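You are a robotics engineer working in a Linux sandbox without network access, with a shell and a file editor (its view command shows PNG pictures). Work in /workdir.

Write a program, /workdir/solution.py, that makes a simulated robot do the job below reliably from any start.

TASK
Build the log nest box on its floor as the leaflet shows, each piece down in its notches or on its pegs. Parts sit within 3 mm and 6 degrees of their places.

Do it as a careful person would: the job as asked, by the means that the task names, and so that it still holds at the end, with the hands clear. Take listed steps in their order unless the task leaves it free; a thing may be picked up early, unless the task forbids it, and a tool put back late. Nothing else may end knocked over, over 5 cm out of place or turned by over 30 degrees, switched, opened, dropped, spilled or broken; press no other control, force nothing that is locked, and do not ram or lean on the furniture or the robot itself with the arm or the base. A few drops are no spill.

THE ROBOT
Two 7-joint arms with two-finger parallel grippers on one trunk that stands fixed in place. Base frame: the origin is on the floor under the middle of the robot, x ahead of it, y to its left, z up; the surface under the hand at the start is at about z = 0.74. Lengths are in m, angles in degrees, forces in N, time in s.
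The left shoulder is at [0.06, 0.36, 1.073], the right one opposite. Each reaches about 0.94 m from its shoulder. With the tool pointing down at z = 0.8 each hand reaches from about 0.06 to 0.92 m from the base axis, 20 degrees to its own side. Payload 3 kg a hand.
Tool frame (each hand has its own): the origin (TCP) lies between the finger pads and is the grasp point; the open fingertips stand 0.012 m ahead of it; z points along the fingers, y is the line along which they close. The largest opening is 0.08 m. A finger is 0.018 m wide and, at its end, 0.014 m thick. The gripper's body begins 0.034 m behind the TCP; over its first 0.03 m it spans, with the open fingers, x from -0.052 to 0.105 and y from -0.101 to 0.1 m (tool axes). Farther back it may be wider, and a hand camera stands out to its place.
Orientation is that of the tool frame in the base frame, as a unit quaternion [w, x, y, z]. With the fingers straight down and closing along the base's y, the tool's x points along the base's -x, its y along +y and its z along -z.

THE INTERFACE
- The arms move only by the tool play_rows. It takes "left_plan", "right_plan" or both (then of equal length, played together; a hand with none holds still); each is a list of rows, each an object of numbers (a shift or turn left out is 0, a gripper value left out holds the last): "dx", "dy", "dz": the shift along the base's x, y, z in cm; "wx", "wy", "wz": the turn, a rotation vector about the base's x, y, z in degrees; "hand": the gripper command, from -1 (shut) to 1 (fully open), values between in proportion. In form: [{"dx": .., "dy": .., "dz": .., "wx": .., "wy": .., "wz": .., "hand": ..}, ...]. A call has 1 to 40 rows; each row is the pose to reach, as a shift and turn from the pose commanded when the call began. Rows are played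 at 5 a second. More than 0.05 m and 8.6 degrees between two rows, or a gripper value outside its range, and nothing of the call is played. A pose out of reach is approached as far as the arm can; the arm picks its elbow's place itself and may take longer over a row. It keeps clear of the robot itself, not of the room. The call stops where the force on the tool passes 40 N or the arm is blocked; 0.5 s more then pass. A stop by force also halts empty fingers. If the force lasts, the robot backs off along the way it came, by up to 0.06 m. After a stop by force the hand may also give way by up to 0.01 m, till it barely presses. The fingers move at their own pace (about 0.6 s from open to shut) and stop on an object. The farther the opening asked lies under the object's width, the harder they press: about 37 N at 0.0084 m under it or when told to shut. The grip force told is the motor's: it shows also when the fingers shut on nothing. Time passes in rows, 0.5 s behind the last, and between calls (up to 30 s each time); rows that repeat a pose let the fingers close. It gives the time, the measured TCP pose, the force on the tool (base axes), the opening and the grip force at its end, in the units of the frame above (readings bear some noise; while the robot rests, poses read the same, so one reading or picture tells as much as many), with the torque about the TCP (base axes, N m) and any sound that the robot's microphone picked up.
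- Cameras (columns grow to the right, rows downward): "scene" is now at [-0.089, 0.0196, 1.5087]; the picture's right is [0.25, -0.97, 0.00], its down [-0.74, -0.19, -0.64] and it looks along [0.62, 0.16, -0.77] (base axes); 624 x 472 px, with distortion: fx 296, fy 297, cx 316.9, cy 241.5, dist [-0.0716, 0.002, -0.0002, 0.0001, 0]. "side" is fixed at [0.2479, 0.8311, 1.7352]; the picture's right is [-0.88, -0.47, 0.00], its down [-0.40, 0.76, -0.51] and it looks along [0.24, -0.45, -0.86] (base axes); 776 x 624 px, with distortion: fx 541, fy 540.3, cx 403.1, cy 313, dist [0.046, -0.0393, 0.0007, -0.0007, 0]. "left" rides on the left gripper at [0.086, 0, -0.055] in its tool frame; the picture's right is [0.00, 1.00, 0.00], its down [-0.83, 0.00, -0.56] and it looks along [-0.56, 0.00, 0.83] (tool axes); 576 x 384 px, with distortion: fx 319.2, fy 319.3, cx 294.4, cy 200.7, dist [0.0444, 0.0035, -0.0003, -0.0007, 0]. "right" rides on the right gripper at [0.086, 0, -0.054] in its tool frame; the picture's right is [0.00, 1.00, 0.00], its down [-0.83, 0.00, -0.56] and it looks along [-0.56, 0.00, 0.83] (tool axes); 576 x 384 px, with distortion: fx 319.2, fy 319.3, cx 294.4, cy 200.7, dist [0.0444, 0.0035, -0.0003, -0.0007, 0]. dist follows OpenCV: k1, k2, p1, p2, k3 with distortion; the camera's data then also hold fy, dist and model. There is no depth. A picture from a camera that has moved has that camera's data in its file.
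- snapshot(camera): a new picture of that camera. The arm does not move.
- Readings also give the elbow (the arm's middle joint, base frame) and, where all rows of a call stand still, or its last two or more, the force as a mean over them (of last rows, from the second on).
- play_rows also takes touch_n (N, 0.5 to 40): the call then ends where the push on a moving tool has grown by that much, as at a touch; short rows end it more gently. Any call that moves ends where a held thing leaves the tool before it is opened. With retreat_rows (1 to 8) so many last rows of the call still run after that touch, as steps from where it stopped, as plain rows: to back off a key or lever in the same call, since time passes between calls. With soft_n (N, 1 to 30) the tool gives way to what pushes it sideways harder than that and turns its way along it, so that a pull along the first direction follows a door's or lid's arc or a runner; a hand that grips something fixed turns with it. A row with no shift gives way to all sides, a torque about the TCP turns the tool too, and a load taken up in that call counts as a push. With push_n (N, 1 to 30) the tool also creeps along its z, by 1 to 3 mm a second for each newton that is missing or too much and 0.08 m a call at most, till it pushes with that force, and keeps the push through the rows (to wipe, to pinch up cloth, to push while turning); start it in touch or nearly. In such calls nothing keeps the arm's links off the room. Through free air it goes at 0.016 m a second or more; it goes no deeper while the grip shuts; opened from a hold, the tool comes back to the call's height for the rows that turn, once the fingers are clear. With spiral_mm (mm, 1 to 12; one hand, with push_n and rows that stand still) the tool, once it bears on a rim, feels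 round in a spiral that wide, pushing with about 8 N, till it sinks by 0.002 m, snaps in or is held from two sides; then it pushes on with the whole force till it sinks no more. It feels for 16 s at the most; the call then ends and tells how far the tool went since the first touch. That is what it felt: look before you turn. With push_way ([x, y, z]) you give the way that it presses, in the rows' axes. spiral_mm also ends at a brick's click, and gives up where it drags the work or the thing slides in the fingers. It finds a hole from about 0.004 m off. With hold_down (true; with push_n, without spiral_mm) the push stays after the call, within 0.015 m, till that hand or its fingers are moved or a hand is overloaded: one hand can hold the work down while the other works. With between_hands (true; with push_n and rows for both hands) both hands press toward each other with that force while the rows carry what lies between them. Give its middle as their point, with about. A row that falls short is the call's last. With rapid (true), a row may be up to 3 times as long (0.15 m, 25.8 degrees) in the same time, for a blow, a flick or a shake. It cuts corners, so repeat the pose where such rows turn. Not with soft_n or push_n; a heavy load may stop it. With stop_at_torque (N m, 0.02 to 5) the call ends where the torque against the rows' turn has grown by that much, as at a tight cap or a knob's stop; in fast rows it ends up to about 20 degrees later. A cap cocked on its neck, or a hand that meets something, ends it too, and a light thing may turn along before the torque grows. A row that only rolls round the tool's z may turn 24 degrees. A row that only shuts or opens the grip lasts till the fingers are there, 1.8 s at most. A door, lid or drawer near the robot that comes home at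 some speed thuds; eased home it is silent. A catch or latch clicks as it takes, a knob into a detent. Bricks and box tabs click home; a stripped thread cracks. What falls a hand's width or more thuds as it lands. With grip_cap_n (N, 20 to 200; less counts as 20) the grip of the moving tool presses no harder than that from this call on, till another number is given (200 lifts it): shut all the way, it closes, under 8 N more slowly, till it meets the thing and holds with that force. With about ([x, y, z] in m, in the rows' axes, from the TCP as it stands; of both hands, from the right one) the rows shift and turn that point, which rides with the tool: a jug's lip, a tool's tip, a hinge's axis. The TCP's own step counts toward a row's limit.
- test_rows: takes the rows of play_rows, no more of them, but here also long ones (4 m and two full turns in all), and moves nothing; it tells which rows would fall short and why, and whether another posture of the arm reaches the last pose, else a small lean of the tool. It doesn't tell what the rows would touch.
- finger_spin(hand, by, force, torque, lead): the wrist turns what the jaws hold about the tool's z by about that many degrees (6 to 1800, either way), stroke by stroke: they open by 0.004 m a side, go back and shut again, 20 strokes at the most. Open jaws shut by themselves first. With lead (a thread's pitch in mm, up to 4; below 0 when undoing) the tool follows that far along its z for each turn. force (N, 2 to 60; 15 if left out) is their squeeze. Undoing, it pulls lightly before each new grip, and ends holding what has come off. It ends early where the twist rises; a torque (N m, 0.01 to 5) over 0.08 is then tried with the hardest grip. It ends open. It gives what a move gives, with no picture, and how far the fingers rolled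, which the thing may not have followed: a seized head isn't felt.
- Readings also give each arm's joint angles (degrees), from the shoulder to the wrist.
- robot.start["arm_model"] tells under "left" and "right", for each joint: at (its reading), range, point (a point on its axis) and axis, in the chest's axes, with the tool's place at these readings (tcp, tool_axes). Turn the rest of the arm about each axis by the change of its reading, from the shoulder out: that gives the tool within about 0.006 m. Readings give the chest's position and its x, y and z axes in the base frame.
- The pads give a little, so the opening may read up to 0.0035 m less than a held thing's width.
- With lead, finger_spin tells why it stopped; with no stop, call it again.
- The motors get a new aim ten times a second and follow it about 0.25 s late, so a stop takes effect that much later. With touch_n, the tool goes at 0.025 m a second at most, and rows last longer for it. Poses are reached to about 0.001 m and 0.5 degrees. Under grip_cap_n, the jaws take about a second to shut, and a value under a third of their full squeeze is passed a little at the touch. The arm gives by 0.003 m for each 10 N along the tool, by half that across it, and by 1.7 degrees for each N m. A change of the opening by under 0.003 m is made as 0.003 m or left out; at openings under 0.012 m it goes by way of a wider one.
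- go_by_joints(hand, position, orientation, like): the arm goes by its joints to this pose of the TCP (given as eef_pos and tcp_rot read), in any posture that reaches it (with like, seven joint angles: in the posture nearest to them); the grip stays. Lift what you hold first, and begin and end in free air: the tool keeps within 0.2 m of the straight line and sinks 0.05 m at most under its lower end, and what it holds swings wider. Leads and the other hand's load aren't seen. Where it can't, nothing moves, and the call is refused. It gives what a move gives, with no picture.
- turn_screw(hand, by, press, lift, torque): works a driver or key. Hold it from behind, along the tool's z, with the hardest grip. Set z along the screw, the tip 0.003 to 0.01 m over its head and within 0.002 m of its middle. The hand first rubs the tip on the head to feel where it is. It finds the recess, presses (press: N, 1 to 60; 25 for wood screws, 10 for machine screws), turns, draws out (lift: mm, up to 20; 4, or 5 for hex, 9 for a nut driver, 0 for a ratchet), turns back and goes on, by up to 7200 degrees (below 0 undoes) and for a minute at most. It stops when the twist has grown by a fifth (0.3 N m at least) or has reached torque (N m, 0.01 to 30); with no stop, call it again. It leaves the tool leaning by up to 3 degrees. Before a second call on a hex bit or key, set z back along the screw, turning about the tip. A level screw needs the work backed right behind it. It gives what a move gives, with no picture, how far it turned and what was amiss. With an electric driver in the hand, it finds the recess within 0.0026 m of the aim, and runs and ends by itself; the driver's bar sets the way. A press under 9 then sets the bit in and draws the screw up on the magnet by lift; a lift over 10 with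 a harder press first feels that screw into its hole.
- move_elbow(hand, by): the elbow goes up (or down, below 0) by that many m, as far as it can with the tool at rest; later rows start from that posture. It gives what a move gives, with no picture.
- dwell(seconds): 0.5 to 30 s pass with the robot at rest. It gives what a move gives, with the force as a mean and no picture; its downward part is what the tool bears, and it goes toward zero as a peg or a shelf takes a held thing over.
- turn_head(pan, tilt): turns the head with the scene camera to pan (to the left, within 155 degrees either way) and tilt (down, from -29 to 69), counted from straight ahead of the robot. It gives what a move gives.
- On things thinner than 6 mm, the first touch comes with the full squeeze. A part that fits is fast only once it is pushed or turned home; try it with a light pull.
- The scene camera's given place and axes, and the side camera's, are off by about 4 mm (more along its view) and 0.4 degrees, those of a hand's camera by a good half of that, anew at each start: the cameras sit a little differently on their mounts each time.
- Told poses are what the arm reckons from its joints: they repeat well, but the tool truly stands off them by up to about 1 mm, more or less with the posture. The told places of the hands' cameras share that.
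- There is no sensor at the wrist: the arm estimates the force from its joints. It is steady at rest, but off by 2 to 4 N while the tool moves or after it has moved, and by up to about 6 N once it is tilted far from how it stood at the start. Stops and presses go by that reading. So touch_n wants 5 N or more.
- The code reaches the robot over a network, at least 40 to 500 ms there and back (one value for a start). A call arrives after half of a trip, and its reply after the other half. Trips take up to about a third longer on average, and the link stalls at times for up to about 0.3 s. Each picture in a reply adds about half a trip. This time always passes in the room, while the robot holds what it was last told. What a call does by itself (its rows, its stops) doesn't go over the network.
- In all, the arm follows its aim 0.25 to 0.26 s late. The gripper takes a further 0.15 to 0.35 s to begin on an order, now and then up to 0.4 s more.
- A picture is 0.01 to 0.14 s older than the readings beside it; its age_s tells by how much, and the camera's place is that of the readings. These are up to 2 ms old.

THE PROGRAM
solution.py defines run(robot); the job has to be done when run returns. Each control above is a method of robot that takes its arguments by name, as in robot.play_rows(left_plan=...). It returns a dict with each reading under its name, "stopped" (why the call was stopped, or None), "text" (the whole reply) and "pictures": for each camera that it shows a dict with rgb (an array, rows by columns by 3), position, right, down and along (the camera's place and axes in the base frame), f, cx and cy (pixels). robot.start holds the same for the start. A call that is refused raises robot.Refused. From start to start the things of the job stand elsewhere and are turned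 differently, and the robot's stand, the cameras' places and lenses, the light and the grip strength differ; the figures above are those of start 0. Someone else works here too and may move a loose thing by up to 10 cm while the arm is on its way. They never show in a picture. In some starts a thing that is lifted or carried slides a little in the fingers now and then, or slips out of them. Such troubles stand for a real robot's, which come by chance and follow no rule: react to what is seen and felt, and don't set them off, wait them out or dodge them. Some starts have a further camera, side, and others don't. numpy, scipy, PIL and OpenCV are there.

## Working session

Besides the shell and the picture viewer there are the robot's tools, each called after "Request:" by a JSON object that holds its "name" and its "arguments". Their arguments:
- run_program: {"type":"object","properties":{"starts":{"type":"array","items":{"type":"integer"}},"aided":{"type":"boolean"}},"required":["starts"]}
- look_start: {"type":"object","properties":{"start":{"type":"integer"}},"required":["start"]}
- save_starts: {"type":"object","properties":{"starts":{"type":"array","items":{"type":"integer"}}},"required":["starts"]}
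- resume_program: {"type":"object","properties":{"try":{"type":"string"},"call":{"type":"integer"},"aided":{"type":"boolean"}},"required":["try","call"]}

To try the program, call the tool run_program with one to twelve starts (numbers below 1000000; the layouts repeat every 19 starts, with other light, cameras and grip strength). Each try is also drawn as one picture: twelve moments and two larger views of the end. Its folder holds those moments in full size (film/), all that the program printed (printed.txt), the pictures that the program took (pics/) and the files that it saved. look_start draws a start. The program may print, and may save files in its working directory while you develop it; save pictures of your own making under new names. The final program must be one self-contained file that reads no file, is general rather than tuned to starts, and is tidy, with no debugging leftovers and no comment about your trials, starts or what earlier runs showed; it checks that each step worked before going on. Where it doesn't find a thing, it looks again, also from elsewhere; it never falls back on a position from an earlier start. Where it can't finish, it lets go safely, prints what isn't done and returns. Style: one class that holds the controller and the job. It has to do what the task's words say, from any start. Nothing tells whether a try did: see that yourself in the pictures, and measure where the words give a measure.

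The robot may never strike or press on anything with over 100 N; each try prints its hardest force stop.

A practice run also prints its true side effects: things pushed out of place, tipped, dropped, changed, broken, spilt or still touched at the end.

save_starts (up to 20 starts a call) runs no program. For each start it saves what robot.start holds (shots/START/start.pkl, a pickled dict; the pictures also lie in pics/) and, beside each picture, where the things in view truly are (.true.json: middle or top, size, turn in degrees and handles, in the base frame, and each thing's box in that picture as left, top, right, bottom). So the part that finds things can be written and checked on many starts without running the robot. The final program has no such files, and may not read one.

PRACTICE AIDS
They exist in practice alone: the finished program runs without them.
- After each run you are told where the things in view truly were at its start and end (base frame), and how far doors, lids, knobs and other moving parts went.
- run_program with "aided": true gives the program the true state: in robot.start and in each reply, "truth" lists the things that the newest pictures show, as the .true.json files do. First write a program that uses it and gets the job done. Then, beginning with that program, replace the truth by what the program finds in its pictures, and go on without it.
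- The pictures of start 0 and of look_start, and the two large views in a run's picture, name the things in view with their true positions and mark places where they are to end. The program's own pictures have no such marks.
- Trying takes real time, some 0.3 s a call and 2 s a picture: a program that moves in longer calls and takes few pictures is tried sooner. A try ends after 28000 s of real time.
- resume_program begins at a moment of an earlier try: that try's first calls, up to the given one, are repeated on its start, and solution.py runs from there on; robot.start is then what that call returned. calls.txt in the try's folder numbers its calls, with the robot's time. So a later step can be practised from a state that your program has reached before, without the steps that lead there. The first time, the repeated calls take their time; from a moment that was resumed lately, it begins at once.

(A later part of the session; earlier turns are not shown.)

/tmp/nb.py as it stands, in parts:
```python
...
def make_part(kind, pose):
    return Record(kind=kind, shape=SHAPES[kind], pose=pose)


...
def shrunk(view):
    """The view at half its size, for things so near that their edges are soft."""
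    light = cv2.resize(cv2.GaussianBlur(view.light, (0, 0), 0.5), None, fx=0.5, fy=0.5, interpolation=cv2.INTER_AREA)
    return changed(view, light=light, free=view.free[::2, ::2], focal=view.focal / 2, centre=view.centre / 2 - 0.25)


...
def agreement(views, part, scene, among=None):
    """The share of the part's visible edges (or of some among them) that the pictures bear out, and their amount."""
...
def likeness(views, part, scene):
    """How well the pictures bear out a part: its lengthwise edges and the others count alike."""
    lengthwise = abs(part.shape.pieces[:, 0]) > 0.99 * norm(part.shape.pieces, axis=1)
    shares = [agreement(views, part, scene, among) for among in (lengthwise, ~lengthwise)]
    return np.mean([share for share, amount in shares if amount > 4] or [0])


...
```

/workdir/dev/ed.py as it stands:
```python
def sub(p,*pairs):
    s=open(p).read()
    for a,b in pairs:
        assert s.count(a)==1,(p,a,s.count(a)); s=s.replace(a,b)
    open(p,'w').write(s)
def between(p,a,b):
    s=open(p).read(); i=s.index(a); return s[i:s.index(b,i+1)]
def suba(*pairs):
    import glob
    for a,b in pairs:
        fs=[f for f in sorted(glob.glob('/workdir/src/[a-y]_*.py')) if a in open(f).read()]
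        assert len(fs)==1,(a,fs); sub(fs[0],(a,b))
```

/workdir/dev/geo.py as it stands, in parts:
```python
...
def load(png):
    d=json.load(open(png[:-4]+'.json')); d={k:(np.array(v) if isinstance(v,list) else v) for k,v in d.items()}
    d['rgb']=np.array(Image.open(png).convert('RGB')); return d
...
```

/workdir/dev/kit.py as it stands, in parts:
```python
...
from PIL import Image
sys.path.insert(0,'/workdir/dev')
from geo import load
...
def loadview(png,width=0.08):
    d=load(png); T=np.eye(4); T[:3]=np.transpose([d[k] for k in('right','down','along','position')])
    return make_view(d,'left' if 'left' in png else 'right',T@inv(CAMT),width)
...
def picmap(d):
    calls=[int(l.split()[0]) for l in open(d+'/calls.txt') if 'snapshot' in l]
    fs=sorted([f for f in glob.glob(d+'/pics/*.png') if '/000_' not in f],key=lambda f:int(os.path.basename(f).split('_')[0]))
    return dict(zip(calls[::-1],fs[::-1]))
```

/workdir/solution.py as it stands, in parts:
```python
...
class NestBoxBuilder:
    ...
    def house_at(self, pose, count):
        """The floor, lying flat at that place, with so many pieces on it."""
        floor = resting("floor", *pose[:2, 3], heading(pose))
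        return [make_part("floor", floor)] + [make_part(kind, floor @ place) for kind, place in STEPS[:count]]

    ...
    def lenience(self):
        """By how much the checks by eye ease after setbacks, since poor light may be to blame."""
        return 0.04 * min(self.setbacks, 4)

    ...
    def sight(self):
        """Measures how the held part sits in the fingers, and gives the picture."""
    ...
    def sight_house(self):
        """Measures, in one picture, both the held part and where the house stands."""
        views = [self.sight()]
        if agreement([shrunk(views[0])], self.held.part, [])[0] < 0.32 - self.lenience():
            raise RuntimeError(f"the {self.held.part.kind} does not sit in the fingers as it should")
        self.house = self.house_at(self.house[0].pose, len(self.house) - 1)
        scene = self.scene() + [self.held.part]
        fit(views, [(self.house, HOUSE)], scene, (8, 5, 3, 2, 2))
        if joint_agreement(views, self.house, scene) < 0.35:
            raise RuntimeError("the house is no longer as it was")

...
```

View /workdir/v/b.png

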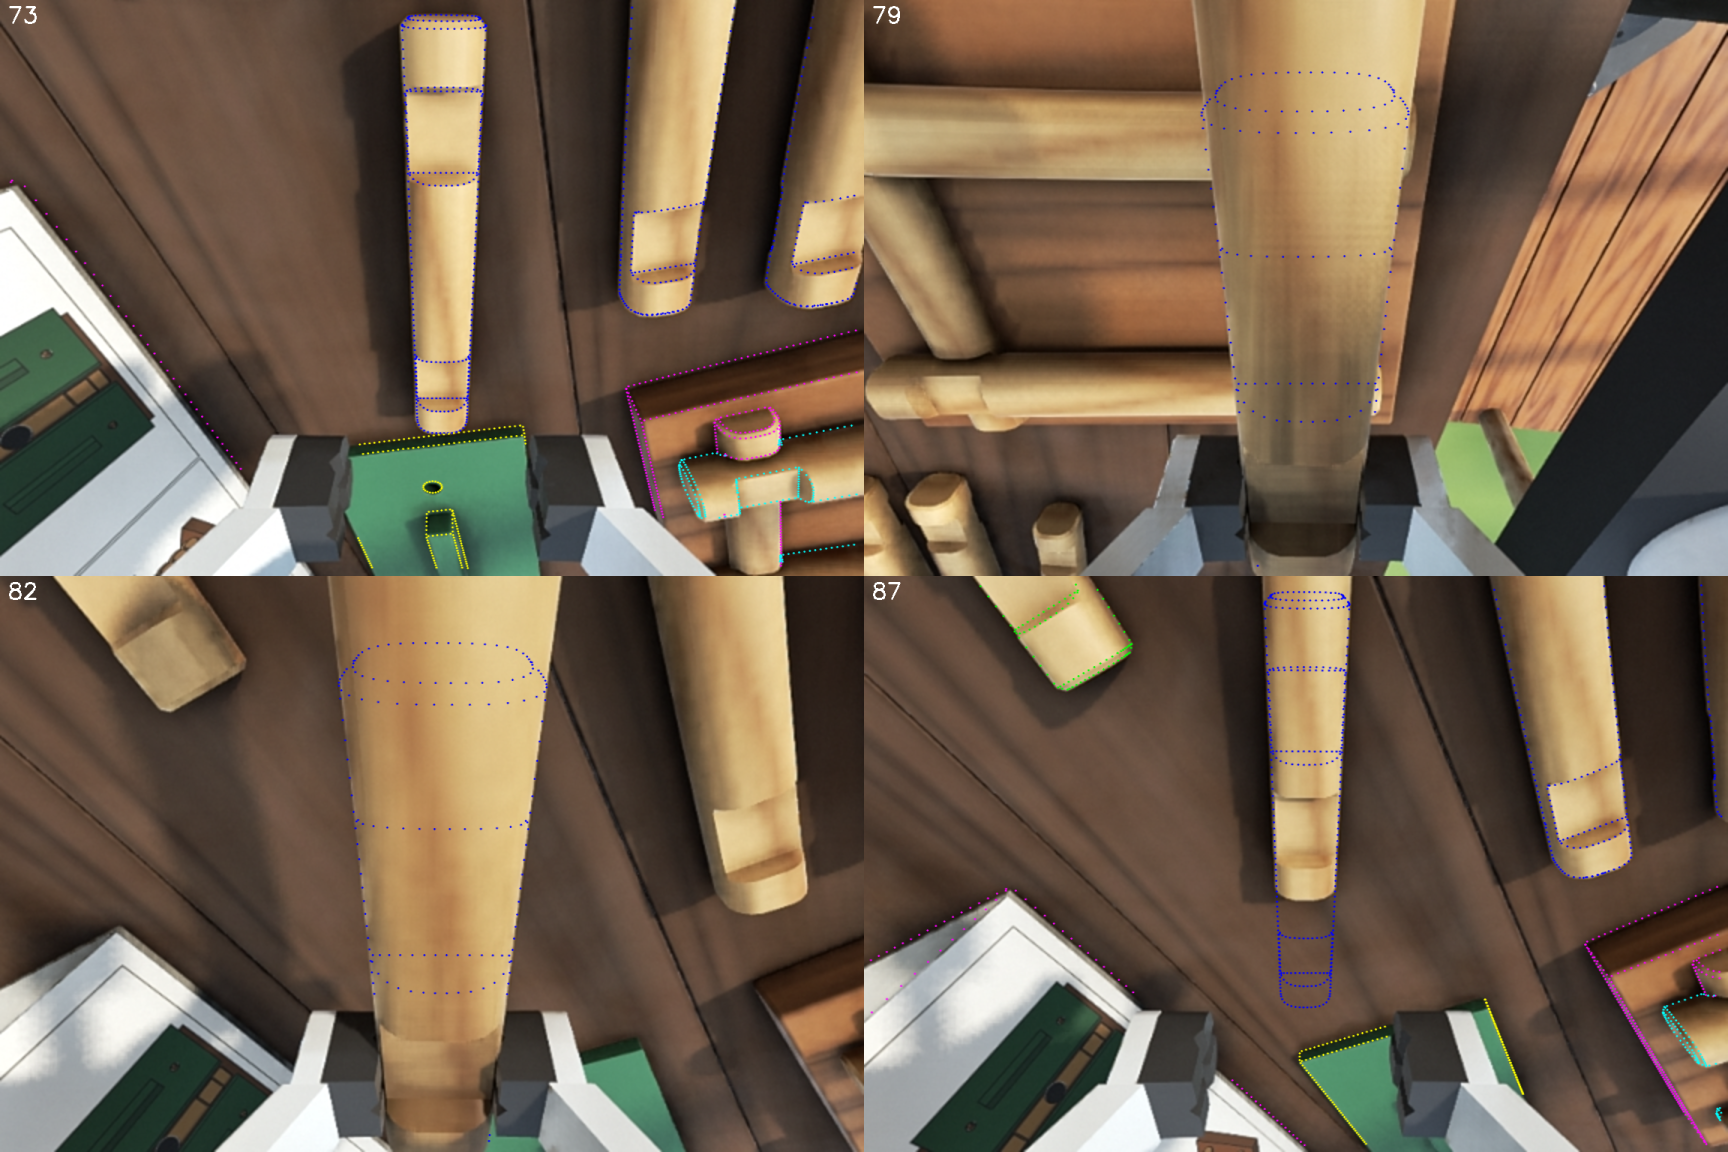

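View /workdir/v/a.png

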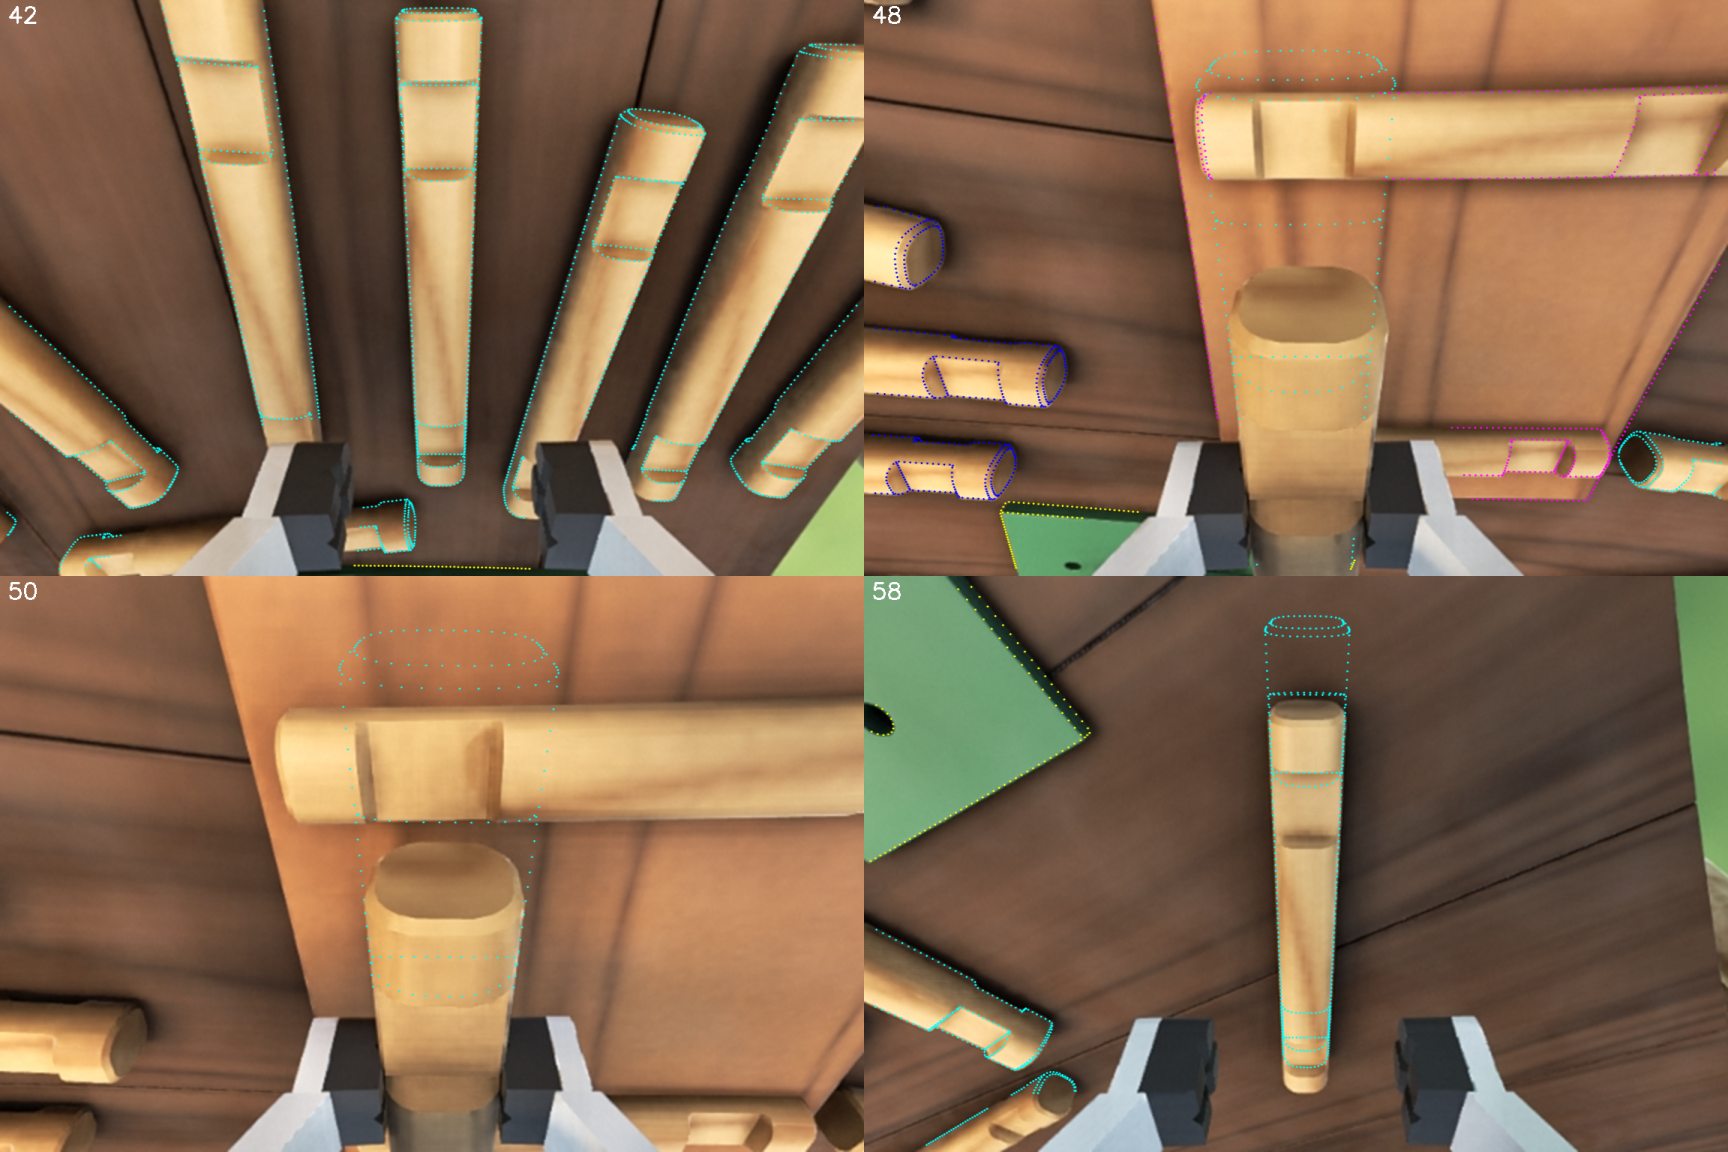

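```bash
cd /workdir; cat > dev/t43.py <<'E'
from kit import *
import glob,collections
A=collections.defaultdict(list)
for d in sys.argv[1:]:
    F,S,TR,TO=pickle.load(open(d+'/fits.pkl','rb')); PM=picmap(d)
    for n,h,pose,w,scene,before in F:
        if len(scene)==1 and not isinstance(before,str) and w<60 and n in PM and scene[0][0]!='floor':
            v=loadview(PM[n],w*1e-3); v.pose=pose; p=make_part(*scene[0]); V=[shrunk(v)]
            A[p.kind].append((round(float(agreement(V,p,[])[0]),2),round(float(likeness(V,p,[])),2),d[5:],n))
for k,v in A.items():
    print(k,len(v),'agr',np.percentile([a[0] for a in v],[5,25,50]),'like',np.percentile([a[1] for a in v],[5,25,50]))
    print('   ',sorted(v)[:9]); print('   ',sorted(v,key=lambda a:a[1])[:9])
E
python dev/t43.py runs/042* runs/034* runs/030*
```

```text
long log 497 agr [0.62 0.68 0.72] like [0.68 0.74 0.77]
    [(0.1, 0.1, '030_start59', 63), (0.17, 0.19, '030_start59', 61), (0.25, 0.3, '042_start74', 50), (0.28, 0.32, '042_start74', 53), (0.35, 0.37, '042_start74', 48), (0.46, 0.58, '030_start49', 277), (0.52, 0.59, '042_start73', 48), (0.53, 0.57, '042_start77', 63), (0.57, 0.65, '030_start60', 272)]
    [(0.1, 0.1, '030_start59', 63), (0.17, 0.19, '030_start59', 61), (0.25, 0.3, '042_start74', 50), (0.28, 0.32, '042_start74', 53), (0.35, 0.37, '042_start74', 48), (0.53, 0.57, '042_start77', 63), (0.46, 0.58, '030_start49', 277), (0.52, 0.59, '042_start73', 48), (0.62, 0.64, '042_start81', 127)]
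short log 375 agr [0.64 0.72 0.76] like [0.71 0.77 0.8 ]
    [(0.3, 0.44, '042_start80', 79), (0.38, 0.54, '042_start80', 82), (0.57, 0.58, '042_start500', 159), (0.57, 0.62, '030_start61', 137), (0.59, 0.61, '030_start59', 318), (0.6, 0.67, '042_start73', 94), (0.61, 0.69, '042_start500', 174), (0.61, 0.71, '042_start74', 265), (0.61, 0.72, '030_start49', 153)]
    [(0.3, 0.44, '042_start80', 79), (0.38, 0.54, '042_start80', 82), (0.57, 0.58, '042_start500', 159), (0.59, 0.61, '030_start59', 318), (0.57, 0.62, '030_start61', 137), (0.64, 0.66, '034_start68', 332), (0.68, 0.67, '042_start500', 228), (0.6, 0.67, '042_start73', 94), (0.64, 0.68, '042_start500', 78)]
gable 121 agr [0.75 0.79 0.84] like [0.75 0.79 0.83]
    [(0.69, 0.69, '030_start49', 328), (0.7, 0.7, '042_start76', 339), (0.71, 0.71, '034_start75', 548), (0.73, 0.73, '034_start71', 352), (0.74, 0.74, '030_start57', 374), (0.74, 0.74, '034_start71', 337), (0.75, 0.75, '030_start60', 355), (0.75, 0.75, '042_start500', 314), (0.75, 0.75, '042_start76', 355)]
    [(0.69, 0.69, '030_start49', 328), (0.7, 0.7, '042_start76', 339), (0.71, 0.71, '034_start75', 548), (0.73, 0.73, '034_start71', 352), (0.74, 0.74, '034_start71', 337), (0.74, 0.74, '030_start57', 374), (0.75, 0.75, '042_start500', 314), (0.75, 0.75, '042_start76', 355), (0.75, 0.75, '042_start79', 338)]
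ridge 63 agr [0.621 0.66  0.72 ] like [0.67 0.71 0.76]
    [(0.55, 0.59, '042_start777777', 375), (0.57, 0.65, '042_start73', 402), (0.58, 0.67, '030_start60', 391), (0.62, 0.71, '030_start57', 394), (0.63, 0.65, '042_start12345', 419), (0.63, 0.68, '042_start79', 376), (0.64, 0.69, '042_start74', 378), (0.64, 0.7, '042_start81', 340), (0.64, 0.71, '042_start73', 400)]
    [(0.55, 0.59, '042_start777777', 375), (0.63, 0.65, '042_start12345', 419), (0.57, 0.65, '042_start73', 402), (0.66, 0.67, '034_start67', 376), (0.65, 0.67, '034_start67', 378), (0.58, 0.67, '030_start60', 391), (0.63, 0.68, '042_start79', 376), (0.79, 0.68, '034_start71', 374), (0.66, 0.69, '042_start500', 337)]
roof 127 agr [0.853 0.89  0.91 ] like [0.81 0.84 0.87]
    [(0.7, 0.74, '042_start73', 432), (0.71, 0.75, '034_start65', 358), (0.72, 0.78, '034_start67', 407), (0.73, 0.77, '034_start65', 360), (0.82, 0.84, '042_start12345', 545), (0.84, 0.87, '042_start12345', 543), (0.85, 0.83, '042_start80', 387), (0.86, 0.76, '030_start58', 448), (0.86, 0.81, '042_start76', 408)]
    [(0.7, 0.74, '042_start73', 432), (0.71, 0.75, '034_start65', 358), (0.86, 0.76, '030_start58', 448), (0.73, 0.77, '034_start65', 360), (0.72, 0.78, '034_start67', 407), (0.89, 0.78, '034_start72', 359), (0.86, 0.81, '042_start76', 408), (0.87, 0.81, '042_start78', 458), (0.91, 0.81, '034_start72', 361)]
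chimney 70 agr [0.449 0.62  0.715] like [0.449 0.62  0.715]
    [(0.34, 0.34, '034_start72', 390), (0.38, 0.38, '034_start65', 389), (0.39, 0.39, '042_start12345', 559), (0.44, 0.44, '034_start66', 361), (0.46, 0.46, '042_start12345', 561), (0.49, 0.49, '034_start65', 383), (0.51, 0.51, '042_start777777', 422), (0.51, 0.51, '042_start777777', 424), (0.52, 0.52, '034_start66', 356)]
    [(0.34, 0.34, '034_start72', 390), (0.38, 0.38, '034_start65', 389), (0.39, 0.39, '042_start12345', 559), (0.44, 0.44, '034_start66', 361), (0.46, 0.46, '042_start12345', 561), (0.49, 0.49, '034_start65', 383), (0.51, 0.51, '042_start777777', 422), (0.51, 0.51, '042_start777777', 424), (0.52, 0.52, '034_start66', 356)]
```

```bash
cd /workdir; cat > /tmp/e4.py <<'E'
import sys; sys.path.insert(0,'/workdir/dev')
from ed import *
suba(('''        views = [self.sight()]
        if agreement([shrunk(views[0])], self.held.part, [])[0] < 0.32 - self.lenience():
            raise RuntimeError(f"the {self.held.part.kind} does not sit in the fingers as it should")
        self.house = self.house_at(self.house[0].pose, len(self.house) - 1)
        scene = self.scene() + [self.held.part]
''','''        views, part = [self.sight()], self.held.part
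        if agreement([shrunk(views[0])], part, [])[0] < (0.3 if part.kind == "chimney" else 0.44) - self.lenience():
            raise RuntimeError(f"the {part.kind} does not sit in the fingers as it should")
        self.house = self.house_at(self.house[0].pose, len(self.house) - 1)
        scene = self.scene() + [part]
'''))
E
python /tmp/e4.py; cat src/?_*.py > solution.py; python -c "import solution"; awk 'length>120' src/[a-y]_*.py; python -c "print([(s,s%19) for s in (82,83,84,85,86,87,88,90,91,92,93,94)])"
```

```text
[(82, 6), (83, 7), (84, 8), (85, 9), (86, 10), (87, 11), (88, 12), (90, 14), (91, 15), (92, 16), (93, 17), (94, 18)]
```

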